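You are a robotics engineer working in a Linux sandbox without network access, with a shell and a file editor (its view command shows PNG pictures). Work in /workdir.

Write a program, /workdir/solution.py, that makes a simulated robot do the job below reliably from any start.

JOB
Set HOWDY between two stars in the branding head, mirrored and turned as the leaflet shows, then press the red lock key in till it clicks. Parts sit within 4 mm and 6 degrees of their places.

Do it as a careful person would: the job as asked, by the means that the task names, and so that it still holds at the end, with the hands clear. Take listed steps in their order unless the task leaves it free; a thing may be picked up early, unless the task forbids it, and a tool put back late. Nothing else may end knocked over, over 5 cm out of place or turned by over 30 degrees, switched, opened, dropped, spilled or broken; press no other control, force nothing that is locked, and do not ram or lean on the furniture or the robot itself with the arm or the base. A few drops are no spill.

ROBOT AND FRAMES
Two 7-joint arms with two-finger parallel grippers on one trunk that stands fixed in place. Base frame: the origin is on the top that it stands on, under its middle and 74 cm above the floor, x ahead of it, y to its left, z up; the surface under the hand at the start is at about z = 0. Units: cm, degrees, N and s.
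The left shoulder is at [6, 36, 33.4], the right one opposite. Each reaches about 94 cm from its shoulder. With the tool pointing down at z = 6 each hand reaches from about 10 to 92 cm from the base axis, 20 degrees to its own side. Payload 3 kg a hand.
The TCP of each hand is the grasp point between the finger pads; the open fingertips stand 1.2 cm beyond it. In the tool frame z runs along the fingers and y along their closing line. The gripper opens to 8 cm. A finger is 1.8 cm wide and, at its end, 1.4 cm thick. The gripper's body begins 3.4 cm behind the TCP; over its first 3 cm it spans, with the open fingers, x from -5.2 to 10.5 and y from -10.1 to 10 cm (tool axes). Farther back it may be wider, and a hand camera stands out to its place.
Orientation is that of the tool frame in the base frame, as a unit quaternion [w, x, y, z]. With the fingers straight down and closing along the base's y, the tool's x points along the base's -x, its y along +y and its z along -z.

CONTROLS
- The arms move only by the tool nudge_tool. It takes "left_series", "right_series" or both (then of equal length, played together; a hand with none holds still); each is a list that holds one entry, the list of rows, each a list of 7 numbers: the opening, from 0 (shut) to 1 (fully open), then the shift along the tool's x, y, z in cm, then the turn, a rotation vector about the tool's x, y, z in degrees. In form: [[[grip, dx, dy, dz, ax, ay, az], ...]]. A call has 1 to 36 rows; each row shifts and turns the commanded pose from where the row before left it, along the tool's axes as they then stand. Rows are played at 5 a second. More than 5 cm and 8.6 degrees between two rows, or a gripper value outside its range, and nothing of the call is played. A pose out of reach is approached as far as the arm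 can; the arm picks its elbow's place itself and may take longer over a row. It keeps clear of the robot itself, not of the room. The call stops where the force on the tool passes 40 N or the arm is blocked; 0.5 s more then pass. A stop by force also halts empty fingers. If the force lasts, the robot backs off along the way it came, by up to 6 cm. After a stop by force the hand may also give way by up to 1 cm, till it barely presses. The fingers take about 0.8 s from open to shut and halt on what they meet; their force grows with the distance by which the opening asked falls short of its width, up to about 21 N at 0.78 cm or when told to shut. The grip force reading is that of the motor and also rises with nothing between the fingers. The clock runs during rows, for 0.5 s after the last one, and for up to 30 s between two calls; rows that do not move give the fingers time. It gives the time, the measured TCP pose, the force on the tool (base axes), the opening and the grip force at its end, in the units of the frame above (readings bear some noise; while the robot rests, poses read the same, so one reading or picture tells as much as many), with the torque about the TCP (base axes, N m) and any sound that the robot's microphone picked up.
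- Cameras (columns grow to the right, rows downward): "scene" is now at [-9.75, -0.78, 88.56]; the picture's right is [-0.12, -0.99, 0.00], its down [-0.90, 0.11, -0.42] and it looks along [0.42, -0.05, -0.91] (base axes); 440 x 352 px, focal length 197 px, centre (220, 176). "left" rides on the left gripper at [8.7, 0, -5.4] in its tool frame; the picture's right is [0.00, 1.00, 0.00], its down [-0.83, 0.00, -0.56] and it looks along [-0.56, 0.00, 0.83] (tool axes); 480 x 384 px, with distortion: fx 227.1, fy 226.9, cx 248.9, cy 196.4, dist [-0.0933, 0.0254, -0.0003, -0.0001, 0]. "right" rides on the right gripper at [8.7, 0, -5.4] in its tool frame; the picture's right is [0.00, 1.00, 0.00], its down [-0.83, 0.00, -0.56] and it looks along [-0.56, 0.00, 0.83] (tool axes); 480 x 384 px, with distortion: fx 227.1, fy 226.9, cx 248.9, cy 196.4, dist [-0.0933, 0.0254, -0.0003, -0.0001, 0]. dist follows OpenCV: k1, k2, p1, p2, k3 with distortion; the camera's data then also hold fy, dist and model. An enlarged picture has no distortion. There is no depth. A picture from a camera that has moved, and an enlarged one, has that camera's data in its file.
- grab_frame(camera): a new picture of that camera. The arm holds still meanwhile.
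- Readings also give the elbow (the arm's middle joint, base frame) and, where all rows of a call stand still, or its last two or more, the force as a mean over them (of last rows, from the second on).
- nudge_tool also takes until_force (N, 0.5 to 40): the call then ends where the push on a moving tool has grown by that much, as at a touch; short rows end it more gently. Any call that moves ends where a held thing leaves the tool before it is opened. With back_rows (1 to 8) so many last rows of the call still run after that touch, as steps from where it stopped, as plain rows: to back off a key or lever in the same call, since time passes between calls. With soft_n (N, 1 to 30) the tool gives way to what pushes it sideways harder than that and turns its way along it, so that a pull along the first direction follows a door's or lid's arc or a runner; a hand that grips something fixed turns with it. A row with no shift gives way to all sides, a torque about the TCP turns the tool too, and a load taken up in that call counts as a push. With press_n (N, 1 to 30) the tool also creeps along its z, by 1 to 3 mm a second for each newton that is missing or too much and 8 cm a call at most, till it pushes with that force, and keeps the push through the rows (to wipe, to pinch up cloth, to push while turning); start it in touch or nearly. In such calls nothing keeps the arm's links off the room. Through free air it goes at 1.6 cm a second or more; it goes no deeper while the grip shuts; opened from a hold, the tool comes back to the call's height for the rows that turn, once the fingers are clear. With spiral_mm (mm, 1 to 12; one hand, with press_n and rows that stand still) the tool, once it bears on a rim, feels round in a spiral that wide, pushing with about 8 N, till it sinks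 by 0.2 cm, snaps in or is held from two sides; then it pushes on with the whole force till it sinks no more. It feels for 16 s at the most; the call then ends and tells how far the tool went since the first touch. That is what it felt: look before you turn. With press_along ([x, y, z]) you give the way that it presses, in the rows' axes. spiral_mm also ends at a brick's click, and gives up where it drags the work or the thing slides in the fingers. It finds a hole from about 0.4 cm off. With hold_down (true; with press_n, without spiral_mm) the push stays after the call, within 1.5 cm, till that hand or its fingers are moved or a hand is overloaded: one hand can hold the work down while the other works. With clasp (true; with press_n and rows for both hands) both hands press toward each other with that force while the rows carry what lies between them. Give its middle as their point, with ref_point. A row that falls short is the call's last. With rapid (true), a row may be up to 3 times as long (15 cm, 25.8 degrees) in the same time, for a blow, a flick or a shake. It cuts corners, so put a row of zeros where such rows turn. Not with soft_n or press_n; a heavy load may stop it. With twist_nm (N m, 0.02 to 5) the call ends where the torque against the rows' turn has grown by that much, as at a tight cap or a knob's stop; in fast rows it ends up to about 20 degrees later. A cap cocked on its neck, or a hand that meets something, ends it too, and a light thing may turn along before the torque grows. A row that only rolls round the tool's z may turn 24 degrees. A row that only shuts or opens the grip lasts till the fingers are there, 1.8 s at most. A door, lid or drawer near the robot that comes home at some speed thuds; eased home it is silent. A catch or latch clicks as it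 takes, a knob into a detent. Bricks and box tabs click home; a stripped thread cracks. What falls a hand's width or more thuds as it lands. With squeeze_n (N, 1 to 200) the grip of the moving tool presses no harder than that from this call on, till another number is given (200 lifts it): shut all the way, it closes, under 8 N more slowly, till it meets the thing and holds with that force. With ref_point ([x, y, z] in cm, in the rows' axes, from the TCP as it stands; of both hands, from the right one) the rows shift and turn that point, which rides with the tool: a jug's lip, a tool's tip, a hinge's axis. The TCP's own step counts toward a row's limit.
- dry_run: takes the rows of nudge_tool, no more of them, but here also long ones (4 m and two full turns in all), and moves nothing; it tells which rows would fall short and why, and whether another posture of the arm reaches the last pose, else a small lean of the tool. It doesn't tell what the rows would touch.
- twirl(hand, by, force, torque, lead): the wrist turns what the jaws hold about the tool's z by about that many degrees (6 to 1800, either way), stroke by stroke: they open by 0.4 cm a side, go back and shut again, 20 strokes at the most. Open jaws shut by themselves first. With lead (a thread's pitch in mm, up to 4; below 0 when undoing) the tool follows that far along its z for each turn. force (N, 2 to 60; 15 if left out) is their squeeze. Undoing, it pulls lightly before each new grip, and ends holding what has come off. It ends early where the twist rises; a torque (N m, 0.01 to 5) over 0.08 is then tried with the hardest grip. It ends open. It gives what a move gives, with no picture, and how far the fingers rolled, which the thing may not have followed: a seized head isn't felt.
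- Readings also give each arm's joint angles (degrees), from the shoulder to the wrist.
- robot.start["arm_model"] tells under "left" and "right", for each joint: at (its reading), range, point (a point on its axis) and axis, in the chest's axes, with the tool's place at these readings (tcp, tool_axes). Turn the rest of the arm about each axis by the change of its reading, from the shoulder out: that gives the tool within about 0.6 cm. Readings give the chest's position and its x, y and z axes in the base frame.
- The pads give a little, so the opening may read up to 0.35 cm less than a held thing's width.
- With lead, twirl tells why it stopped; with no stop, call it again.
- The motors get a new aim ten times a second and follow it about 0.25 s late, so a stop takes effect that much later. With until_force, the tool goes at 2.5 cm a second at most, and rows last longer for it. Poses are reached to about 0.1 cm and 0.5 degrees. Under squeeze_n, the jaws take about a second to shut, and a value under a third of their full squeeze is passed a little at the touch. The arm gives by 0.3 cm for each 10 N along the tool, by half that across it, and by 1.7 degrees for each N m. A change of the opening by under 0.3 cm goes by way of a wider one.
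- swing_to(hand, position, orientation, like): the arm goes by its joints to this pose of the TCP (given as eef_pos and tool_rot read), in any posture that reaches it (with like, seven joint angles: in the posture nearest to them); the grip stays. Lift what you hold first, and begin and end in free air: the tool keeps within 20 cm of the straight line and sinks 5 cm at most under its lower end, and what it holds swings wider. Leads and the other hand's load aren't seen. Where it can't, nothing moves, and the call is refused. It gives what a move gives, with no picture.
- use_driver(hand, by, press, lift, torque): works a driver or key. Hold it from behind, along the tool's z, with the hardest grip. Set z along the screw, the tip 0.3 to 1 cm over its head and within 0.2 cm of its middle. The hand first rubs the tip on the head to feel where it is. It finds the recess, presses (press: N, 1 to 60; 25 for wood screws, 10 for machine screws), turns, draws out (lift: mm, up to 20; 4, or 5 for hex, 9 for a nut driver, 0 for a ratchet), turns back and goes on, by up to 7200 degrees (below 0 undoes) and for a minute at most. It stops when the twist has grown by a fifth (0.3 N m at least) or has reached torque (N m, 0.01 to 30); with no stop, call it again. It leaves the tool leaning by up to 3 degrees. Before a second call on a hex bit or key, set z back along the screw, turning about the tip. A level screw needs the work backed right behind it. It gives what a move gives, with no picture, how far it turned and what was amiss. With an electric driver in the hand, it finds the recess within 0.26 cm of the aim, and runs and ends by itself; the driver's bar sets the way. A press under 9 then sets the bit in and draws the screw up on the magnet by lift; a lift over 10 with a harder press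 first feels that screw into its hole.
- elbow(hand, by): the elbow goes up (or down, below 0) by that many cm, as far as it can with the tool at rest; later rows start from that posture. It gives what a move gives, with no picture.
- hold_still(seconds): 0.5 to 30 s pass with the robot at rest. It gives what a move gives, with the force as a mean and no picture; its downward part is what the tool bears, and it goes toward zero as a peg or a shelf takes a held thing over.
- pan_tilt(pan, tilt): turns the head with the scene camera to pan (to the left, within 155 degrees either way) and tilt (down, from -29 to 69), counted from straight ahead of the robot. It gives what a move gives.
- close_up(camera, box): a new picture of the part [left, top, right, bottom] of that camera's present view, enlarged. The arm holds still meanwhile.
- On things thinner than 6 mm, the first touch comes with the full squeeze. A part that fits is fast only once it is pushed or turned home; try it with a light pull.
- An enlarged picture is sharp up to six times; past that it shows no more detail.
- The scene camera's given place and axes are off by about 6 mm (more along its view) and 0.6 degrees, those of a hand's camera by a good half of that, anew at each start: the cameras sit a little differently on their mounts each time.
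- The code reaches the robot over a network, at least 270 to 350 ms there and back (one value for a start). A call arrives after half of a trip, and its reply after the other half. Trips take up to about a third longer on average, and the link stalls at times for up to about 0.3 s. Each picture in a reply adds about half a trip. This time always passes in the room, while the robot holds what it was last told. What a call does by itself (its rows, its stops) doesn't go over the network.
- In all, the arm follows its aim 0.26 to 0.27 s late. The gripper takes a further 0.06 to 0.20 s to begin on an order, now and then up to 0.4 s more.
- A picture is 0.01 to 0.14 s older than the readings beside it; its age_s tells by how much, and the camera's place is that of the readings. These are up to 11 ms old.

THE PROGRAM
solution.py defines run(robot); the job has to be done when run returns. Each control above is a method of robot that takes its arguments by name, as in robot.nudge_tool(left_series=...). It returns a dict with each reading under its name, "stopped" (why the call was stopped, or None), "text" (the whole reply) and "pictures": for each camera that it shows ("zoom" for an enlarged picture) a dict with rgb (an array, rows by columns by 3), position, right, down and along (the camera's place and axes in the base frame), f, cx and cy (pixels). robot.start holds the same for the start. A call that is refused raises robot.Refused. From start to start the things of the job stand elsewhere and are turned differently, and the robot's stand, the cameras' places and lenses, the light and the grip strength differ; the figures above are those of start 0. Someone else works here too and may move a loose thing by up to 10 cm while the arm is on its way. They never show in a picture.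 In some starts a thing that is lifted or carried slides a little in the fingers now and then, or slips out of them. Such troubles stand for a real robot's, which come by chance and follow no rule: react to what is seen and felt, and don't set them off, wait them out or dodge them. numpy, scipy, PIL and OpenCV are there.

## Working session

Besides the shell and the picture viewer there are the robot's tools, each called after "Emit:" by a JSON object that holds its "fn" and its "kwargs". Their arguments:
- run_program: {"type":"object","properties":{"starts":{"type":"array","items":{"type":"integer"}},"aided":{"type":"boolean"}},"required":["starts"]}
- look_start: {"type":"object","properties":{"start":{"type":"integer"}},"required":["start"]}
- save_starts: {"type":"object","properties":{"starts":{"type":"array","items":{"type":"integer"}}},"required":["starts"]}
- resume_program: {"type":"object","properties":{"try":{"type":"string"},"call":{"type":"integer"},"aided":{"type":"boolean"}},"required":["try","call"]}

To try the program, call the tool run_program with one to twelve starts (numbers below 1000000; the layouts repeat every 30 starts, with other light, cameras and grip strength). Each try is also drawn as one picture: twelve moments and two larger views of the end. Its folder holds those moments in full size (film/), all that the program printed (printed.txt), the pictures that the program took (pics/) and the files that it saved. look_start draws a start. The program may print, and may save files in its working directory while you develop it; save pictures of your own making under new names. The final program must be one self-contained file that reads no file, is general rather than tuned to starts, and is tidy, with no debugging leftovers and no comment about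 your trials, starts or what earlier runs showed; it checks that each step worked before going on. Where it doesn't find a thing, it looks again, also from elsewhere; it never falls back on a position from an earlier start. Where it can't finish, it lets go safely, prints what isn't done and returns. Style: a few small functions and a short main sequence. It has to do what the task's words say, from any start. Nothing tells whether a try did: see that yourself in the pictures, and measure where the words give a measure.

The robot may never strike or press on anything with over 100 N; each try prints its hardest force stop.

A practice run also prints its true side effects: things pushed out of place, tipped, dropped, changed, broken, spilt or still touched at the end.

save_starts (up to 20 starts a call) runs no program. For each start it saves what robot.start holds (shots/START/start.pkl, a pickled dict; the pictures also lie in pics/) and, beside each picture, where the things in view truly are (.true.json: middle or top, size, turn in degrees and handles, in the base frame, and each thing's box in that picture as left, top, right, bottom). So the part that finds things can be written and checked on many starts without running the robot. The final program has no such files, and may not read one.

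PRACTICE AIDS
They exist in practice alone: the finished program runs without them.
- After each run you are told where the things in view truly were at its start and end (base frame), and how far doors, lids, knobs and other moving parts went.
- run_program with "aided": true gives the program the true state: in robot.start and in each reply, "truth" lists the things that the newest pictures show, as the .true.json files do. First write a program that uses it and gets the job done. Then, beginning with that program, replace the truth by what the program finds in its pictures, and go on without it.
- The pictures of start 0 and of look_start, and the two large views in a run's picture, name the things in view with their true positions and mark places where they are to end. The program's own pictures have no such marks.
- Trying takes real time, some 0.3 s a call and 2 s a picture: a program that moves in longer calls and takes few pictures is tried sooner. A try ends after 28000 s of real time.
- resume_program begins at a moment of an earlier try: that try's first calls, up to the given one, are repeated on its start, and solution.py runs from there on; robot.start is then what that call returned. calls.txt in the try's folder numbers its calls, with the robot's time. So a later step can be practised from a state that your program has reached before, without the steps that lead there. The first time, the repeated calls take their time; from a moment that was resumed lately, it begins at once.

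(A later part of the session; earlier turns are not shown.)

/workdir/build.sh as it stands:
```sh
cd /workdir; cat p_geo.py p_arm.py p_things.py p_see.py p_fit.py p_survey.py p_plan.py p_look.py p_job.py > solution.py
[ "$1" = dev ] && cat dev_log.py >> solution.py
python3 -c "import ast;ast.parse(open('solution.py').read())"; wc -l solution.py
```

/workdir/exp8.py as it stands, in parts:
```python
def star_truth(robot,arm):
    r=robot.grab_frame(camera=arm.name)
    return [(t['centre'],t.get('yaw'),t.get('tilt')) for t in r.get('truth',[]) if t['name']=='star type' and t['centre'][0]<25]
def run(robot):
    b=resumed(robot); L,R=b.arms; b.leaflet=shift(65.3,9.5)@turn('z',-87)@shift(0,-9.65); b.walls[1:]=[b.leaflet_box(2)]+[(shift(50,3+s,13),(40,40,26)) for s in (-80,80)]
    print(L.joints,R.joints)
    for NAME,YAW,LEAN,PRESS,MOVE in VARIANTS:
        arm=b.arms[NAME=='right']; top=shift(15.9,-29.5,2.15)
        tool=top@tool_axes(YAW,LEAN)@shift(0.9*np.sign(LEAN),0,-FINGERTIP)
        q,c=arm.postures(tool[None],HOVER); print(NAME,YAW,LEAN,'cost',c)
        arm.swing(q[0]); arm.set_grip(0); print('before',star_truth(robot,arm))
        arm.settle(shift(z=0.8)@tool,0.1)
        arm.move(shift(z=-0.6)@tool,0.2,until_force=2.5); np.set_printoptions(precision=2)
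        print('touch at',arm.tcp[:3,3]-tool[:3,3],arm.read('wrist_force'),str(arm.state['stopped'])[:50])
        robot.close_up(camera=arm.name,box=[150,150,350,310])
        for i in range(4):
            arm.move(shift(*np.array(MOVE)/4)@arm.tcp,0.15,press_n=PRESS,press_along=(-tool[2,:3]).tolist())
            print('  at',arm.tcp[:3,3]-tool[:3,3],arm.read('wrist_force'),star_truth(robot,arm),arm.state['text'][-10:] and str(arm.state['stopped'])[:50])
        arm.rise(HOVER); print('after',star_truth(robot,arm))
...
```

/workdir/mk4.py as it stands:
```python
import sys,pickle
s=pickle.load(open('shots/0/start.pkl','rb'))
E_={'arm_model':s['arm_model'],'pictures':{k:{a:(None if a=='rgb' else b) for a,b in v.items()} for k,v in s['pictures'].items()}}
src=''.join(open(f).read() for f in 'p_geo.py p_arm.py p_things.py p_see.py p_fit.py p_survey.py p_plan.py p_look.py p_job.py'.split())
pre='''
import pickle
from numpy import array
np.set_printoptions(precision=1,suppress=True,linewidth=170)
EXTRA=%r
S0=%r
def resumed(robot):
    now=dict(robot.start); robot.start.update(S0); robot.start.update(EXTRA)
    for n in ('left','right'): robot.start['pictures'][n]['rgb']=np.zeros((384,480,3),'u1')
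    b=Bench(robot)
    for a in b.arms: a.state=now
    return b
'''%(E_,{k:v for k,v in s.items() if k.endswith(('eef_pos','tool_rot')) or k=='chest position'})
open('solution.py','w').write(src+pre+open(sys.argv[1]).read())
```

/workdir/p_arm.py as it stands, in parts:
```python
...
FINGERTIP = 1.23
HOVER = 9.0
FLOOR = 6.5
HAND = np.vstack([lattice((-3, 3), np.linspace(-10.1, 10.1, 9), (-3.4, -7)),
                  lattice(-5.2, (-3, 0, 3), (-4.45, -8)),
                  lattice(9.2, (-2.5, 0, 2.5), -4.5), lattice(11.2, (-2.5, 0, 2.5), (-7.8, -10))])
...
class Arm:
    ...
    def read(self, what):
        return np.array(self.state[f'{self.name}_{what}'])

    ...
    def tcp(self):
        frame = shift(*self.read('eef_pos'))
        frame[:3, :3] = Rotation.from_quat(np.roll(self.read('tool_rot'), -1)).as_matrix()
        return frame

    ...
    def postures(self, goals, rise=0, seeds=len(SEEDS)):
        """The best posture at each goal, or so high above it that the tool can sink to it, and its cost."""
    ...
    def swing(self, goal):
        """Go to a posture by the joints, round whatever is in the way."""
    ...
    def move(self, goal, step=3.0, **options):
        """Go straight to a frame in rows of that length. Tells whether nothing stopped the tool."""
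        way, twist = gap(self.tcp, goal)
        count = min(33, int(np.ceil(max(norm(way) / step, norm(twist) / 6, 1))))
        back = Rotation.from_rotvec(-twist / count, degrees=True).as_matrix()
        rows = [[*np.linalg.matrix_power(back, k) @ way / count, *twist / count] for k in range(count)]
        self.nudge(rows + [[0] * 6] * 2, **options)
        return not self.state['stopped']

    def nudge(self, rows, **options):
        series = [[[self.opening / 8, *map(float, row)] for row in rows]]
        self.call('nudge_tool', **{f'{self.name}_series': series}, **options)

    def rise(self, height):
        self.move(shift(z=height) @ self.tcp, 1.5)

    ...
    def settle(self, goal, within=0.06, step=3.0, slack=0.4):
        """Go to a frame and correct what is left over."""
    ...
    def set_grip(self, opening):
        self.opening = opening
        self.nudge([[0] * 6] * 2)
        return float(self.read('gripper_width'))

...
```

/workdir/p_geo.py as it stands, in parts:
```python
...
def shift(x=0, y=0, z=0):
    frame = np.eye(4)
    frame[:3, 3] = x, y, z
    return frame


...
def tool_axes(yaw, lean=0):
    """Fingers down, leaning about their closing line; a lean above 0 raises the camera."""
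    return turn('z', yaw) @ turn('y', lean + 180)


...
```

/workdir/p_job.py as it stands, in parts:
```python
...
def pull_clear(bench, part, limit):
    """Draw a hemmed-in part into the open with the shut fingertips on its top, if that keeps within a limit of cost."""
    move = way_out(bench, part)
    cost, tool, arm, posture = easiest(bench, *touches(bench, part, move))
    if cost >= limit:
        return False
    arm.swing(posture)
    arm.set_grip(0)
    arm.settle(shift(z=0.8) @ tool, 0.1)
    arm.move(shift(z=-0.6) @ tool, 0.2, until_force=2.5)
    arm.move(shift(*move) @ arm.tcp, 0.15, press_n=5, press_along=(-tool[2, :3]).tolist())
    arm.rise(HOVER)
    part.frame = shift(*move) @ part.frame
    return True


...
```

Emit:
{"fn": "resume_program", "kwargs": {"try": "033_start88", "call": 730, "aided": true}}

```text
start 88: the program ran to its end; ended at 1767 s after 21 calls; force stops 0; side effects: none; picture: runs/035_start88/film.png
truly, at the start (base frame, cm): branding head middle [39.6, 3.0, 1.3], turned -90.0 degrees; letter w type middle [41.3, -30.2, 1.2], turned 162.0 degrees; lock key middle [37.9, -11.8, 1.7], turned -107.0 degrees; howdy hat brand leaflet middle [65.3, 9.5, 13.3], turned -87.0 degrees
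truly, at the end (base frame, cm): branding head middle [39.6, 3.0, 1.4], turned -90.0 degrees; star type middle [15.9, -27.7, 1.1], turned 161.0 degrees; type board middle [24.5, -21.5, 0.4], turned -77.0 degrees
[  0.1 -25.3 -70.  115.2  -0.3  69.7   0.2] [ -40.   -32.    -2.1  145.6    3.6   79.4 -162. ]
left 30 56 cost [3.6]
before [([15.9, -29.5, 1.1], -22.0, 90)]
touch at [ 0.01 -0.01  0.01] [ 0.2 -0.3  0.3] stopped in row 6 (left hand): the force on the too
  at [-0.04  0.73 -0.02] [ 0.4 -0.3  3.3] [([15.9, -29.4, 1.1], -115.0, 90)] None
  at [-0.09  1.46 -0.01] [-0.3 -2.1  5.7] [([15.9, -28.9, 1.1], -110.0, 90)] None
  at [ 0.    2.2  -0.01] [-0.3 -1.2  4.2] [([15.9, -28.5, 1.1], -109.0, 90)] None
  at [-0.04  2.95  0.02] [-0.9 -2.1  4.8] [([15.9, -27.7, 1.1], -109.0, 90)] None
after [([15.9, -27.7, 1.1], 161.0, 90)]
```

```bash
cd /workdir && python3 - <<'EOF'
s=open('exp8.py').read(); i=s.index('    for NAME')
s=s[:i]+'''    pos=np.array([15.9,-29.5,2.15])
    for NAME,YAW,LEAN,PRESS,MOVE,STEP in VARIANTS:
        arm=b.arms[NAME=='right']; top=shift(*pos)
        tool=top@tool_axes(YAW,LEAN)@shift(0.9*np.sign(LEAN),0,-FINGERTIP)
        q,c=arm.postures(tool[None],HOVER); print(NAME,YAW,LEAN,PRESS,MOVE,STEP,'cost',c)
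        arm.swing(q[0]); arm.set_grip(0)
        arm.settle(shift(z=0.8)@tool,0.1)
        arm.move(shift(z=-0.6)@tool,0.2,until_force=2.5); np.set_printoptions(precision=2)
        print(' touch at',arm.tcp[:3,3]-tool[:3,3],arm.read('wrist_force'),str(arm.state['stopped'])[:50])
        n=int(norm(MOVE)/STEP); w=tool[:3,:3].T@np.array(MOVE)/n
        arm.nudge([[0]*6]*10+[[*w,0,0,0]]*n+[[0]*6]*2,press_n=PRESS,press_along=(-tool[2,:3]).tolist())
        print('  at',arm.tcp[:3,3]-tool[:3,3],arm.read('wrist_force'),str(arm.state['stopped'])[:50])
        arm.rise(HOVER); t=star_truth(robot,arm); print('  after',t, np.array(t[0][0])-pos if t else None)
        if t: pos[:2]=t[0][0][:2]
VARIANTS=[('right',30,56,8,(0,3,0),.15),('right',30,56,5,(0,-2,0),.15),('left',30,56,8,(0,3,0),.15),('left',30,56,12,(0,-2,0),.15),('left',210,-38,8,(0,3,0),.15),('left',210,-38,5,(-1,2,0),.15)]
'''
open('exp8.py','w').write(s)
EOF
python3 mk4.py exp8.py
```

```text
(no output)
```

Emit:
{"fn": "resume_program", "kwargs": {"try": "033_start88", "call": 730, "aided": true}}

```text
start 88: the program ran to its end; ended at 1871 s after 54 calls; force stops 0; side effects: none; picture: runs/036_start88/film.png
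truly, at the start (base frame, cm): branding head middle [39.6, 3.0, 1.3], turned -90.0 degrees; letter w type middle [41.3, -30.2, 1.2], turned 162.0 degrees; lock key middle [37.9, -11.8, 1.7], turned -107.0 degrees; howdy hat brand leaflet middle [65.3, 9.5, 13.3], turned -87.0 degrees
truly, at the end (base frame, cm): branding head middle [39.6, 3.0, 1.4], turned -90.0 degrees; star type middle [15.0, -21.9, 1.1], turned 156.0 degrees; type board middle [24.6, -21.4, 0.4], turned -78.0 degrees
[  0.1 -25.3 -70.  115.2  -0.3  69.7   0.2] [ -40.   -32.    -2.1  145.6    3.6   79.4 -162. ]
right 30 56 8 (0, 3, 0) 0.15 cost [4.]
 touch at [-0.1  -0.04  0.01] [-0.5  0.   1.5] stopped in row 6 (right hand): the force on the to
  at [-0.08  2.82 -0.03] [-0.2 -2.   8.9] None
  after [([15.8, -27.2, 1.1], 156.0, 90)] [-0.1   2.3  -1.05]
right 30 56 5 (0, -2, 0) 0.15 cost [2.36]
 touch at [ 0.01 -0.06 -0.03] [-0.2  0.8  1. ] stopped in row 7 (right hand): the force on the to
  at [ 0.1  -1.93 -0.02] [-0.2  2.3  5.2] None
  after [([15.9, -27.9, 1.1], 156.0, 90)] [ 0.1  -0.7  -1.05]
left 30 56 8 (0, 3, 0) 0.15 cost [2.82]
 touch at [ 0.13  0.05 -0.01] [0.1 0.4 0.3] stopped in row 6 (left hand): the force on the too
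  at [ 0.1   2.89 -0.01] [-0.3 -2.4  8.1] None
  after [([15.8, -25.0, 1.1], 156.0, 90)] [-0.1   2.9  -1.05]
left 30 56 12 (0, -2, 0) 0.15 cost [1.14]
 touch at [-0.04 -0.05  0.01] [-0.2 -0.2  1.1] stopped in row 7 (left hand): the force on the too
  at [ 0.01 -1.9  -0.02] [ 0.7  4.8 10.9] None
  after [([15.9, -26.9, 1.1], 156.0, 90)] [ 0.1  -1.9  -1.05]
left 210 -38 8 (0, 3, 0) 0.15 cost [2.8]
 touch at [ 0.09  0.03 -0.  ] [0.4 0.1 1.3] stopped in row 6 (left hand): the force on the too
  at [ 0.13  2.94 -0.04] [-1.1 -1.5  5.8] None
  after [([16.0, -24.0, 1.1], 156.0, 90)] [ 0.1   2.9  -1.05]
left 210 -38 5 (-1, 2, 0) 0.15 cost [1.05]
 touch at [ 0.06 -0.08 -0.01] [-0.3  0.7  0.1] stopped in row 6 (left hand): the force on the too
  at [-0.88  1.98 -0.02] [3.  0.  6.4] None
  after [([15.0, -21.9, 1.1], 156.0, 90)] [-1.    2.1  -1.05]
```

```bash
cd /workdir && python3 - <<'EOF'
def sub(f,a,b):
    s=open(f).read(); assert s.count(a)==1,(f,a,s.count(a)); open(f,'w').write(s.replace(a,b))
sub('p_job.py','''    arm.move(shift(*move) @ arm.tcp, 0.15, press_n=5, press_along=(-tool[2, :3]).tolist())
''','''    step, down = move @ tool[:3, :3] / 20, -tool[2, :3]
    arm.nudge([STILL] * 10 + [[*step, 0, 0, 0]] * 20 + [STILL] * 2, press_n=10, press_along=down.tolist())
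''')
sub('p_arm.py','rows + [[0] * 6] * 2','rows + [STILL] * 2')
sub('p_arm.py','self.nudge([[0] * 6] * 2)','self.nudge([STILL] * 2)')
sub('p_arm.py','FLOOR = 6.5\n','FLOOR = 6.5\nSTILL = [0] * 6\n')
EOF
cat p_fit.py; sh build.sh; awk 'length>120' solution.py; python3 -m pyflakes solution.py 2>&1 | head
```

```text
# ---------------------------------------------------------------- fitting shapes to pictures

FINE = (0.1, 0.05, 0.03)
SURE, LIKELY, DOUBT = 0.76, 0.6, 0.1
PLAIN = 'O'  # with its face down, this type stands for any block of about a type's size
KEY_LEVELS = [(-1.7, (0.3, 0.1)), (-1, 0), (1.48, 0), (1.7, 0.22)]


def solid_edges(size, levels):
    """The edges of a block that is inset so much at each height, as both ends and both faces' normals."""
    rings = np.array([np.c_[CORNERS * (size[:2] / 2 - inset), np.full(4, z)] for z, inset in levels])
    ahead, lid = np.roll(rings, -1, 1), np.tile((0, 0, 1), (1, 4, 1))
    sides = np.cross(ahead[:-1] - rings[:-1], rings[1:] - rings[:-1])
    faces = np.vstack([-lid, sides, lid])
    edges = np.vstack([np.stack([rings, ahead, faces[:-1], faces[1:]], 2),
                       np.stack([rings[:-1], rings[1:], sides, np.roll(sides, 1, 1)], 2)])
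    return list(edges.reshape(-1, 4, 3))


def flat_edges(corners, z):
    return [[(*a, z), (*b, z), (0, 0, 1), (0, 0, 1)] for a, b in zip(corners, np.roll(corners, 1, 0))]


@cache
def outline(kind):
    """The edges of a thing in short pieces: each with its middle, its extent and its two faces' normals."""
    if kind == 'head':
        edges = solid_edges(HEAD, [(0, 0), (HEAD[2], 0)]) + flat_edges(CORNERS * (7.58, 1.11), HEAD[2])
    elif kind == 'key':
        edges = solid_edges(Part(kind, UPRIGHT).size, KEY_LEVELS)
    else:
        edges = solid_edges(Part(kind, UPRIGHT).size, [(-1.15, 0), (1, 0)])
        letter = draw_face(kind)[0].astype(np.uint8)
        for line in cv2.findContours(letter, cv2.RETR_LIST, cv2.CHAIN_APPROX_NONE)[0]:
            edges += flat_edges((cv2.approxPolyDP(line, 2.5, True)[:, 0] - (len(letter) - 1) / 2) / 120, 1.15)
    pieces = []
    for start, end, *normals in np.array(edges):
        count = int(np.ceil(norm(end - start) / (0.6 if kind == 'head' else 0.3)))
        pieces += [(start + (end - start) * (k + 0.5) / count, (end - start) / count, *normals) for k in range(count)]
    return np.array(pieces)


def edge_scorer(view, pieces, frame, smear):
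    """A function that tells how well a thing's edges lie on the picture's, for many frames near the given one."""
    facing = (pieces[:, 2:] * (apply(inv(frame), [view.eye]) - pieces[:, 0])[:, None]).sum(2).max(1) > 0
    points, extents = np.swapaxes(pieces[facing & (view.inset(apply(frame, pieces[:, 0])) > 3), :2], 0, 1)
    along = (view.project(apply(frame, points + extents)) - view.project(apply(frame, points))) @ (1, 1j)
    doubled = -along ** 2 / (np.abs(along) * np.abs(along).sum() + 1e-9)
    weights = np.column_stack([doubled.real, doubled.imag])
    field = view.edges(np.clip(round(smear * view.scale(frame[:3, 3])), 1, 30))

    def score(frames):
        if len(points) < 8:
            return np.zeros(len(frames))
        moved = apply(frames, points)
        shown = view.shows(moved)
        matches = np.einsum('fpk,pk,fp->f', sample(field, view.project(moved)), weights, shown)
        return matches / np.sqrt(np.maximum(shown @ np.abs(doubled), 0.1))
    return score


def fit(views, pieces, place, spread, smears=(0.2, *FINE), count=160):
    """The numbers for which place(numbers, view) lays a thing's edges best on the pictures', and each one's score."""
    spread = np.array(spread, float)
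    trials = RANDOM.normal(size=(count, len(spread)))
    mean = np.zeros((1, len(spread)))
    for smear in smears:
        scorers = [(edge_scorer(view, pieces, place(mean * spread, view)[0], smear), view) for view in views]
        for _ in range(len(spread)):
            scores = np.mean([score(place(trials * spread, view)) for score, view in scorers], 0)
            best = trials[np.argsort(0.004 * (trials ** 2).sum(1) - scores)[:count // 7]]
            mean = best.mean(0, keepdims=True)
            scatter = 1.5 * np.cov(best.T) + (smear / 4) ** 2 * np.eye(len(spread))
            trials = RANDOM.multivariate_normal(mean[0], scatter, count)
    return mean * spread, np.array([score(place(mean * spread, view))[0] for score, view in scorers])


def fit_frame(views, pieces, frame, spread, axes=UPRIGHT, **options):
    """A thing's frame, searched for by shifts and turns of about that spread in those axes, and its score."""
    pivot = shift(*frame[:3, 3] - axes[:3, 3]) @ axes
    free = np.eye(6)[np.nonzero(spread)]

    def place(numbers, _=None):
        return pivot @ motion(numbers @ free) @ inv(pivot) @ frame

    numbers, scores = fit(views, pieces, place, free @ spread, **options)
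    return place(numbers)[0], scores.mean()


def best_fit(views, guesses, tilt=0):
    """Of several guesses at a part, the one that fits the pictures best, and its score."""
    def refined(part, *spread, seen=views, **options):
        frame, score = fit_frame(seen, outline(part.kind), part.frame, spread, **options)
        return Part(part.kind, frame), score

    if not guesses:
        return None, 0
    part, _ = max((refined(guess, 0.3, 0.3, 0.3, tilt, tilt, 4 + tilt / 2) for guess in guesses), key=itemgetter(1))
    if np.abs(part.frame[2, :3]).max() > 0.997:
        floor = FLOORS[np.abs(part.middle[2] - part.height / 2 - FLOORS).argmin()]
        part, _ = refined(part.levelled().on(floor), 0.15, 0.15, 0, 0, 0, 1.5, smears=FINE)
    return part, np.mean([refined(part, 0.05, 0.05, 0, 0, 0, 0, seen=[view], smears=FINE)[1] for view in views])


def around(point, reach):
    """Places on every floor within reach of a point."""
    steps = np.arange(-reach, reach + 0.1, 0.2)
    return lattice(steps + point[0], steps + point[1], FLOORS)


def nearest(places, point, count):
    return places[np.argsort(norm((places - point)[:, :2], axis=1))[:count]]


def search(views, kinds, attitudes, places):
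    """Parts of these kinds in these attitudes, each resting at the place where its edges lie best; the best first."""
    moves, found = motion(places @ np.eye(3, 6)), []
    for kind, attitude in product(sorted(set(kinds)), attitudes):
        frames = moves @ Part(kind, shift(*-attitude[:3, 3]) @ attitude).on(0).frame
        scores = sum(edge_scorer(view, outline(kind), frames.mean(0), 0.2)(frames) for view in views)
        found.append((Part(kind, frames[scores.argmax()]), scores.max()))
    return [part for part, _ in sorted(found, key=itemgetter(1), reverse=True)]


def turned(yaws, attitudes):
    return [turn('z', yaw) @ attitude for yaw, attitude in product(yaws, attitudes)]


def legible_types(views, block, places):
    """Guesses at the type that fills a block's frame at one of the places, from the best readings of its faces."""
    read = []
    for view, side in product(views, SIDES):
        plane = block @ side @ shift(z=1.1)
        sight = view.eye - plane[:3, 3]
        if sight @ plane[:3, 2] > 0.3 * norm(sight) and view.shows(plane[None, None, :3, 3]):
            part, match = read_face(view, plane, 0.7, 90)
            astray = norm((places - part.middle)[:, :2], axis=1).min()
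            if match > 0.77 and astray < 0.4 and (plane[2, 2] > 0.9 or part.kind in ORDER):
                read.append((part, match))
    parts = [part for part, _ in sorted(read, key=itemgetter(1), reverse=True)[:3]]
    rings = [part.frame for part in parts if part.kind in 'DO'][:2]
    return parts + [Part('O', ring @ turn('z', angle)) for ring in rings for angle in (0, 90)]


def level_part(views, places, kinds):
    """The key, or a type that can be read, that rests flat at one of the places, and its score."""
    if 'key' in kinds:
        return best_fit(views, search(views, kinds, turned(range(0, 180, 12), SIDES), places)[:6])
    block = search(views, [PLAIN], turned(range(0, 90, 10), [FACE_DOWN]), places)[0]
    return best_fit(views, legible_types(views, block.frame, places))


def tumbled_part(views, places, kinds):
    """The part at one of the places, however it leans, and its score. Unread, it is taken for one of the kinds."""
    leaning = [turn('x', tilt) @ FACE_DOWN for tilt in range(-45, 45, 15)]
    blocks = search(views, [PLAIN], turned(range(0, 180, 12), leaning), places)[:2]
    blocks = [fit_frame(views, outline(PLAIN), block.frame, (0.2, 0.2, 0.2, 8, 8, 8))[0] for block in blocks]
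    attitudes = [block @ side @ turn('z', yaw) for block in blocks for side in SIDES for yaw in range(0, 360, 90)]
    guessed = best_fit(views, search(views, kinds, attitudes, nearest(places, blocks[0][:3, 3], 100))[:8], 8)
    read = best_fit(views, legible_types(views, blocks[0], places), 8)
    return read if read[1] > guessed[1] - DOUBT else guessed
1417 solution.py
python3.13: No module named pyflakes
```

```bash
cd /workdir && (OMP_NUM_THREADS=1 timeout 560 python3 t_plan.py 3 6 9 12 15 > /tmp/a.txt 2>&1 & OMP_NUM_THREADS=1 timeout 560 python3 t_plan.py 16 22 26 27 28 > /tmp/b.txt 2>&1; wait); cat /tmp/a.txt /tmp/b.txt
```

```text
3 104s star:r1.9/-25 vvvr1.3 vvY:l0.8 vr2.1 vvD:l3.5/50 vvr1.6 W:r2.0 O:r1.3 H:r1.5 star:l3.9/56 vvl2.3/25 vkey:l1.4 
6 24s star:l0.9 vY:l1.7/-12 vl1.5 vD:r1.8 vW:l0.9 vO:l1.1 H:r1.7 star:r3.9/-25 vvvr1.4 vkey:l1.2 
9 59s star:r1.0 vY:l2.3 vD:r2.4/50 vvr1.2 vvW:l1.6 vO*:l0.6 vr2.4/-32 vvvr1.0 vH:l1.1 star:l3.6/-25 vvvl1.1 vkey:l1.3 
12 36s star:l2.1/25 Y:l1.6/-12 vl2.0 vD:r1.9/25 vvr2.7 vW:r1.7 vO:r1.4 H:l2.8/38 vvl1.2 vstar:r1.1 vkey:l1.0 
15 44s star:r4.1/44 vvl2.7/25 Y:r2.8 D*:l0.6 l2.1/-32 l2.5/12 W:r1.6 vO:l1.8 vH:r1.7/-12 vstar:r3.0/12 key:l1.0 
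16 45s star:l6.1/50@ vvvl2.4/12 vY:r1.7 D:r1.5 vvvr1.7/12 vvW:r1.7/12 O:r1.0 H:r1.2 vstar:r1.4 vkey:l0.9 
22 60s star:l1.8/12 Y:l2.4/38 vvvl1.6 vD:r2.1 vW*:l2.4/-32 vvvl1.1 vO:r0.6 vr1.0 vH:r5.3/44 vl3.4/-25 vstar:l1.3 key:l1.3 v
26 32s star:r2.0/-12 vY:r1.5 D*:l0.8 vl3.3/50 vvvl2.5 vW:r1.3 O:l1.4 H:r4.1/-32 vvvl1.4 vstar:r1.1 key:l1.2 
27 18s star:r2.5/50 vvvr2.8 vY:r2.2 D:r1.3 vW:l2.0/12 O:r0.9 vH:l1.7/12 star:l1.1 vkey:l1.0 
28 49s star*:r2.4/-32 vr2.6/25 vY:l1.5/-12 vr1.4 D:r1.5 vW:l1.2 vO:l1.1 H:r1.1 star*:~l9.2/-25 vvvl3.5/-32! vvr2.3 vvkey:r1.0 
```

```bash
cd /workdir && sh build.sh && grep -c "dev only\|pickle\|open(" solution.py; grep -n "STILL\|AWKWARD" solution.py; md5sum solution.py; cp solution.py final_v1.py; ls runs | tail -4
```

```text
1417 solution.py
0
81:STILL = [0] * 6
298:        self.nudge(rows + [STILL] * 2, **options)
324:        self.nudge([STILL] * 2)
861:AWKWARD = 8
862:LIMITS = (3.5, 5, AWKWARD, 13, 30)
1263:    arm.nudge([STILL] * 10 + [[*step, 0, 0, 0]] * 20 + [STILL] * 2, press_n=10, press_along=down.tolist())
1344:        if cost > AWKWARD and pull_clear(bench, part, cost):
158e355c87f5f00ebf90e930ae89ed54  solution.py
033_start88
034_start88
035_start88
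036_start88
```

Emit:
{"fn": "run_program", "kwargs": {"starts": [183,186,189,192,195,196,202,206,207,208,181,184]}}

```text
start 183: the program ran to its end; ended at 1147 s after 534 calls; force stops 0; side effects: none; picture: runs/037_start183/film.png
truly, at the start (base frame, cm): branding head middle [39.0, 15.3, 1.4], turned -89.0 degrees; star type middle [47.9, 32.2, 1.2], turned 133.0 degrees; letter a type middle [37.6, 45.7, 2.0], turned -90.0 degrees; letter e type middle [37.6, 35.3, 2.0], turned -90.0 degrees; howdy hat brand leaflet middle [62.9, 23.1, 13.3], turned -93.0 degrees; type board middle [34.0, 40.5, 0.4], turned -90.0 degrees; red round bead middle [37.0, 71.2, 1.9], turned -90.0 degrees; bead board middle [34.0, 74.0, 0.8], turned -90.0 degrees
truly, at the end (base frame, cm): branding head middle [39.0, 15.3, 1.4], turned -89.0 degrees; star type middle [31.2, 21.6, 2.8], turned -89.0 degrees; letter d type middle [31.3, 18.3, 2.8], turned -89.0 degrees; letter w type middle [31.4, 16.3, 2.8], turned -89.0 degrees; letter o type middle [31.4, 14.2, 2.8], turned -89.0 degrees; letter h type middle [31.4, 12.3, 2.8], turned -89.0 degrees; star type middle [31.5, 10.4, 2.8], turned -89.0 degrees; lock key middle [31.5, 8.5, 3.3], turned -89.0 degrees
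Looking again, since the left arm stopped short
Done: the row is set and the key has clicked.

start 186: the program ran to its end; ended at 1495 s after 694 calls; force stops 0; side effects: none; picture: runs/037_start186/film.png
truly, at the start (base frame, cm): branding head middle [39.8, -1.1, 1.4], turned -89.0 degrees; star type middle [44.4, -20.1, 1.2], turned -33.0 degrees; letter w type middle [44.0, -13.3, 1.2], turned -47.0 degrees; star type middle [18.7, 33.0, 1.2], turned -21.0 degrees; howdy hat brand leaflet middle [64.3, -1.6, 13.3], turned -89.0 degrees; type board middle [32.2, -21.0, 0.4], turned -89.0 degrees; letter a type middle [41.7, 29.0, 2.0], turned -104.0 degrees; type board middle [37.0, 24.9, 0.4], turned -104.0 degrees
truly, at the end (base frame, cm): branding head middle [39.8, -1.1, 1.4], turned -89.0 degrees; star type middle [32.1, 5.2, 2.8], turned -89.0 degrees; letter d type middle [32.1, 1.9, 2.8], turned -89.0 degrees; letter w type middle [32.1, -0.1, 2.8], turned -89.0 degrees; letter o type middle [32.2, -2.3, 2.8], turned -89.0 degrees; letter h type middle [32.2, -4.1, 2.8], turned 91.0 degrees; star type middle [32.2, -6.1, 2.8], turned -89.0 degrees; lock key middle [32.3, -8.0, 3.3], turned -89.0 degrees; bead board middle [34.0, 94.0, 0.8], turned -90.0 degrees
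Looking again, since the right arm does not see the D where it was
Looking again, since the part slipped out of the fingers
Looking again, since the part slipped out of the fingers
Done: the row is set and the key has clicked.

start 189: the program ran to its end; ended at 1563 s after 692 calls; force stops 0; side effects: none; picture: runs/037_start189/film.png
truly, at the start (base frame, cm): branding head middle [38.7, 0.0, 1.4], turned -87.0 degrees; letter y type middle [47.6, -17.1, 1.2], turned -3.0 degrees; letter w type middle [40.5, -23.0, 2.0], turned 100.0 degrees; letter o type middle [32.4, -18.4, 1.0], turned -146.0 degrees; letter h type middle [45.0, 14.0, 1.2], turned -74.0 degrees; howdy hat brand leaflet middle [63.6, -1.9, 13.3], turned -96.0 degrees; type board middle [33.5, -29.3, 0.4], turned -93.0 degrees; type board middle [34.0, 20.5, 0.4], turned -90.0 degrees
truly, at the end (base frame, cm): branding head middle [38.7, 0.0, 1.4], turned -87.0 degrees; star type middle [31.3, -5.2, 2.8], turned -87.0 degrees; letter y type middle [30.9, 4.3, 2.8], turned -87.0 degrees; letter d type middle [30.9, 2.8, 2.8], turned -87.0 degrees; letter w type middle [31.0, 0.8, 2.8], turned -87.0 degrees; letter o type middle [31.1, -1.4, 2.8], turned -87.0 degrees; letter h type middle [31.2, -3.2, 2.8], turned -87.0 degrees; lock key middle [31.4, -7.1, 3.3], turned -88.0 degrees; bead board middle [34.0, 94.0, 0.8], turned -90.0 degrees
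Looking again, since the part slipped out of the fingers
Looking again, since the part slipped out of the fingers
Looking again, since the part slipped out of the fingers
Looking again, since the left arm found no free way
Done: the row is set and the key has clicked.

start 192: the program ran to its end; ended at 996 s after 479 calls; force stops 0; side effects: none; picture: runs/037_start192/film.png
truly, at the start (base frame, cm): branding head middle [40.4, 5.3, 1.4], turned -94.0 degrees; star type middle [14.3, -4.7, 1.2], turned -30.0 degrees; letter y type middle [15.6, -20.7, 1.2], turned 167.0 degrees; letter d type middle [14.5, 7.4, 1.2], turned 83.0 degrees; letter w type middle [45.5, -26.8, 1.2], turned 57.0 degrees; letter o type middle [26.2, 17.0, 1.2], turned 41.0 degrees; letter h type middle [25.0, 45.3, 1.2], turned 104.0 degrees; star type middle [44.9, 24.0, 1.2], turned -155.0 degrees; lock key middle [28.7, -8.7, 2.5], turned -50.0 degrees; howdy hat brand leaflet middle [65.0, 6.6, 13.3], turned -86.0 degrees; letter e type middle [37.6, 25.3, 2.0], turned -90.0 degrees; letter a type middle [37.6, 35.7, 2.0], turned -90.0 degrees; type board middle [34.0, 30.5, 0.4], turned -90.0 degrees; type board middle [34.0, -14.5, 0.4], turned -90.0 degrees
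truly, at the end (base frame, cm): branding head middle [40.4, 5.3, 1.4], turned -94.0 degrees; star type middle [32.5, 1.1, 2.8], turned -94.0 degrees; letter d type middle [33.1, 9.0, 2.8], turned -94.0 degrees; letter w type middle [32.9, 7.0, 2.8], turned -94.0 degrees; letter o type middle [32.8, 4.8, 2.8], turned 86.0 degrees; letter h type middle [32.6, 3.0, 2.8], turned 86.0 degrees; star type middle [33.3, 12.3, 2.8], turned -94.0 degrees; lock key middle [32.3, -0.8, 3.3], turned 86.0 degrees
Looking again, since the right arm does not see the star where it was
Done: the row is set and the key has clicked.

start 195: the program ran to its end; ended at 1098 s after 506 calls; force stops 0; side effects: none; picture: runs/037_start195/film.png
truly, at the start (base frame, cm): branding head middle [39.1, 10.5, 1.4], turned -95.0 degrees; star type middle [19.5, 18.5, 1.2], turned -148.0 degrees; letter d type middle [43.8, 29.2, 1.0], turned 84.0 degrees; letter w type middle [30.9, -4.1, 1.2], turned 85.0 degrees; letter o type middle [35.2, -23.1, 2.0], turned 17.0 degrees; letter h type middle [50.3, 25.5, 1.2], turned -164.0 degrees; lock key middle [37.3, -16.7, 2.5], turned -40.0 degrees; howdy hat brand leaflet middle [64.1, 9.8, 13.3], turned -89.0 degrees; letter a type middle [37.6, 35.7, 2.0], turned -90.0 degrees; type board middle [34.0, 30.5, 0.4], turned -90.0 degrees; type board middle [38.7, -17.8, 0.4], turned -105.0 degrees
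truly, at the end (base frame, cm): branding head middle [39.1, 10.5, 1.4], turned -95.0 degrees; letter d type middle [31.8, 14.2, 2.8], turned -95.0 degrees; letter w type middle [31.6, 12.3, 2.8], turned -95.0 degrees; letter o type middle [31.4, 10.1, 2.8], turned -95.0 degrees; letter h type middle [31.3, 8.3, 2.8], turned -95.0 degrees; star type middle [31.1, 6.4, 2.8], turned -95.0 degrees; lock key middle [30.9, 4.4, 3.3], turned -95.0 degrees
Done: the row is set and the key has clicked.

start 196: the program ran to its end; ended at 1301 s after 572 calls; force stops 0; side effects: none; picture: runs/037_start196/film.png
truly, at the start (base frame, cm): branding head middle [39.6, 8.0, 1.4], turned -90.0 degrees; letter h type middle [41.4, 34.0, 2.0], turned -103.0 degrees; howdy hat brand leaflet middle [63.2, -4.4, 13.3], turned -96.0 degrees; type board middle [40.2, -14.7, 0.4], turned -84.0 degrees; letter a type middle [37.6, 36.6, 2.0], turned -68.0 degrees; letter e type middle [41.5, 27.0, 2.0], turned -68.0 degrees; type board middle [36.2, 30.4, 0.4], turned -68.0 degrees; red round bead middle [37.0, 61.2, 1.9], turned -90.0 degrees; teal barrel bead middle [37.0, 66.8, 2.0], turned -90.0 degrees; bead board middle [34.0, 64.0, 0.8], turned -90.0 degrees; sample hat pin middle [51.5, 75.5, 11.5], turned -90.0 degrees
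truly, at the end (base frame, cm): branding head middle [39.6, 8.0, 1.4], turned -90.0 degrees; letter d type middle [32.0, 11.1, 2.8], turned -90.0 degrees; letter w type middle [32.0, 9.1, 2.8], turned -90.0 degrees; letter o type middle [32.0, 7.0, 2.8], turned 90.0 degrees; letter h type middle [32.0, 5.1, 2.8], turned -90.0 degrees; star type middle [32.0, 3.2, 2.8], turned -90.0 degrees; lock key middle [32.0, 1.2, 3.3], turned 90.0 degrees
Looking again, since the right arm does not see the star where it was
Looking again, since the left arm found no free way
Done: the row is set and the key has clicked.

start 202: the program ran to its end; ended at 1464 s after 664 calls; force stops 0; side effects: none; picture: runs/037_start202/film.png
truly, at the start (base frame, cm): branding head middle [40.1, -1.2, 1.4], turned -90.0 degrees; star type middle [24.8, -3.4, 1.2], turned 107.0 degrees; letter w type middle [36.0, -12.2, 1.0], turned 6.0 degrees; letter o type middle [47.2, -27.0, 1.2], turned -54.0 degrees; letter h type middle [13.4, 24.7, 1.2], turned 80.0 degrees; star type middle [51.0, 25.7, 1.2], turned 109.0 degrees; howdy hat brand leaflet middle [63.1, -1.9, 13.3], turned -93.0 degrees; type board middle [34.3, -23.4, 0.4], turned -99.0 degrees; letter a type middle [37.6, 25.7, 2.0], turned -90.0 degrees; type board middle [34.0, 20.5, 0.4], turned -90.0 degrees
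truly, at the end (base frame, cm): branding head middle [40.1, -1.2, 1.4], turned -90.0 degrees; star type middle [32.5, -6.0, 2.8], turned -90.0 degrees; letter d type middle [32.5, 2.0, 2.8], turned -90.0 degrees; letter w type middle [32.5, 0.0, 2.8], turned -90.0 degrees; letter o type middle [32.5, -2.2, 2.8], turned -90.0 degrees; letter h type middle [32.5, -4.0, 2.8], turned -90.0 degrees; star type middle [32.6, 5.3, 2.8], turned -90.0 degrees; lock key middle [32.5, -7.9, 3.3], turned -90.0 degrees; bead board middle [34.0, 94.0, 0.8], turned -90.0 degrees
Looking again, since the left arm stopped (left hand): the held thing left the tool; the commanded pose is now the measured one
Done: the row is set and the key has clicked.

start 206: the program ran to its end; ended at 1072 s after 510 calls; force stops 0; side effects: none; picture: runs/037_start206/film.png
truly, at the start (base frame, cm): branding head middle [39.2, 9.4, 1.4], turned -91.0 degrees; letter d type middle [49.9, 36.0, 0.8], turned 173.0 degrees; letter w type middle [22.5, 14.7, 1.2], turned -123.0 degrees; howdy hat brand leaflet middle [62.1, -4.1, 13.3], turned -91.0 degrees; letter e type middle [44.5, 27.8, 2.0], turned -89.0 degrees; letter a type middle [44.3, 38.2, 2.0], turned -89.0 degrees; type board middle [40.8, 32.9, 0.4], turned -89.0 degrees
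truly, at the end (base frame, cm): branding head middle [39.2, 9.4, 1.4], turned -91.0 degrees; letter d type middle [31.7, 12.6, 2.8], turned -91.0 degrees; letter w type middle [31.6, 10.6, 2.8], turned -91.0 degrees; letter o type middle [31.6, 8.5, 2.8], turned 89.0 degrees; letter h type middle [31.6, 6.7, 2.8], turned 89.0 degrees; star type middle [31.5, 4.7, 2.8], turned -91.0 degrees; lock key middle [31.4, 2.8, 3.3], turned -92.0 degrees
Done: the row is set and the key has clicked.

start 207: the program ran to its end; ended at 1015 s after 484 calls; force stops 0; side effects: none; picture: runs/037_start207/film.png
truly, at the start (base frame, cm): branding head middle [39.6, 9.9, 1.4], turned -95.0 degrees; star type middle [43.0, -19.7, 1.2], turned -44.0 degrees; letter d type middle [45.1, 28.7, 1.2], turned 141.0 degrees; letter o type middle [51.4, -29.0, 1.2], turned 141.0 degrees; howdy hat brand leaflet middle [63.7, 15.6, 13.3], turned -86.0 degrees; type board middle [29.2, -11.5, 0.4], turned -99.0 degrees; type board middle [27.9, 33.5, 0.4], turned -95.0 degrees
truly, at the end (base frame, cm): branding head middle [39.6, 9.9, 1.4], turned -95.0 degrees; letter d type middle [32.3, 13.6, 2.8], turned -95.0 degrees; letter w type middle [32.1, 11.7, 2.8], turned -95.0 degrees; letter o type middle [31.9, 9.5, 2.8], turned 85.0 degrees; letter h type middle [31.7, 7.7, 2.8], turned -95.0 degrees; star type middle [31.6, 5.7, 2.8], turned -95.0 degrees; lock key middle [31.4, 3.8, 3.3], turned -95.0 degrees
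Looking again, since the part slipped out of the fingers
Looking again, since the part slipped out of the fingers
Done: the row is set and the key has clicked.

start 208: the program ran to its end; ended at 1737 s after 768 calls; force stops 0; side effects: none; picture: runs/037_start208/film.png
truly, at the start (base frame, cm): branding head middle [39.6, 3.0, 1.3], turned -90.0 degrees; letter d type middle [45.4, 22.2, 1.2], turned -96.0 degrees; letter w type middle [41.3, -30.2, 1.2], turned 162.0 degrees; letter h type middle [43.3, 16.1, 1.2], turned 70.0 degrees; lock key middle [37.9, -11.8, 1.7], turned -107.0 degrees; howdy hat brand leaflet middle [65.3, 9.5, 13.3], turned -87.0 degrees; letter e type middle [37.5, 19.3, 2.0], turned -87.0 degrees; type board middle [33.7, 24.3, 0.4], turned -87.0 degrees; type board middle [24.5, -21.5, 0.4], turned -77.0 degrees
truly, at the end (base frame, cm): branding head middle [39.6, 3.0, 1.4], turned -90.0 degrees; star type middle [32.0, -1.8, 2.8], turned -90.0 degrees; letter d type middle [32.0, 6.1, 2.8], turned -90.0 degrees; letter w type middle [32.0, 4.1, 2.8], turned -90.0 degrees; letter o type middle [32.0, 2.0, 2.8], turned -90.0 degrees; letter h type middle [32.0, 0.1, 2.8], turned 90.0 degrees; lock key middle [32.0, -3.7, 3.3], turned -91.0 degrees
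Looking again, since the part slipped out of the fingers
Done: the row is set and the key has clicked.

start 181: the program ran to its end; ended at 1012 s after 460 calls; force stops 0; side effects: none; picture: runs/037_start181/film.png
truly, at the start (base frame, cm): branding head middle [39.3, -2.0, 1.4], turned -95.0 degrees; letter y type middle [27.6, -26.7, 2.0], turned -30.0 degrees; letter w type middle [26.2, -32.2, 2.0], turned -152.0 degrees; letter o type middle [34.0, -37.9, 1.0], turned 113.0 degrees; letter h type middle [45.0, 16.8, 1.2], turned -49.0 degrees; lock key middle [22.4, -27.9, 2.5], turned 5.0 degrees; howdy hat brand leaflet middle [64.0, -4.5, 13.3], turned -90.0 degrees; type board middle [27.9, -28.0, 0.4], turned -74.0 degrees; type board middle [32.4, 19.3, 0.4], turned -89.0 degrees
truly, at the end (base frame, cm): branding head middle [39.3, -2.0, 1.4], turned -95.0 degrees; star type middle [31.3, -6.2, 2.8], turned -94.0 degrees; letter d type middle [32.0, 1.7, 2.8], turned -95.0 degrees; letter w type middle [31.8, -0.3, 2.8], turned -94.0 degrees; letter o type middle [31.6, -2.4, 2.8], turned -94.0 degrees; letter h type middle [31.5, -4.3, 2.8], turned -94.0 degrees; lock key middle [31.1, -8.1, 3.3], turned 85.0 degrees
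Done: the row is set and the key has clicked.

start 184: the program ran to its end; ended at 1017 s after 472 calls; force stops 0; side effects: none; picture: runs/037_start184/film.png
truly, at the start (base frame, cm): branding head middle [37.9, -12.8, 1.4], turned -85.0 degrees; star type middle [23.7, -33.2, 1.2], turned 36.0 degrees; letter y type middle [30.9, -38.4, 2.0], turned 55.0 degrees; letter w type middle [39.3, -45.2, 1.0], turned -9.0 degrees; letter o type middle [44.6, -29.2, 1.2], turned 35.0 degrees; letter h type middle [41.4, 9.3, 1.2], turned 43.0 degrees; lock key middle [32.0, -30.9, 2.5], turned -89.0 degrees; howdy hat brand leaflet middle [64.0, -9.9, 13.3], turned -94.0 degrees; type board middle [34.0, -34.5, 0.4], turned -90.0 degrees
truly, at the end (base frame, cm): branding head middle [37.9, -12.8, 1.4], turned -85.0 degrees; star type middle [30.8, -18.3, 2.8], turned -86.0 degrees; letter d type middle [30.1, -10.4, 2.8], turned -86.0 degrees; letter w type middle [30.3, -12.4, 2.8], turned -86.0 degrees; letter o type middle [30.4, -14.5, 2.8], turned -86.0 degrees; letter h type middle [30.6, -16.3, 2.8], turned 94.0 degrees; lock key middle [30.9, -20.2, 3.3], turned -86.0 degrees; bead board middle [34.0, 84.0, 0.8], turned -90.0 degrees
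Done: the row is set and the key has clicked.
```

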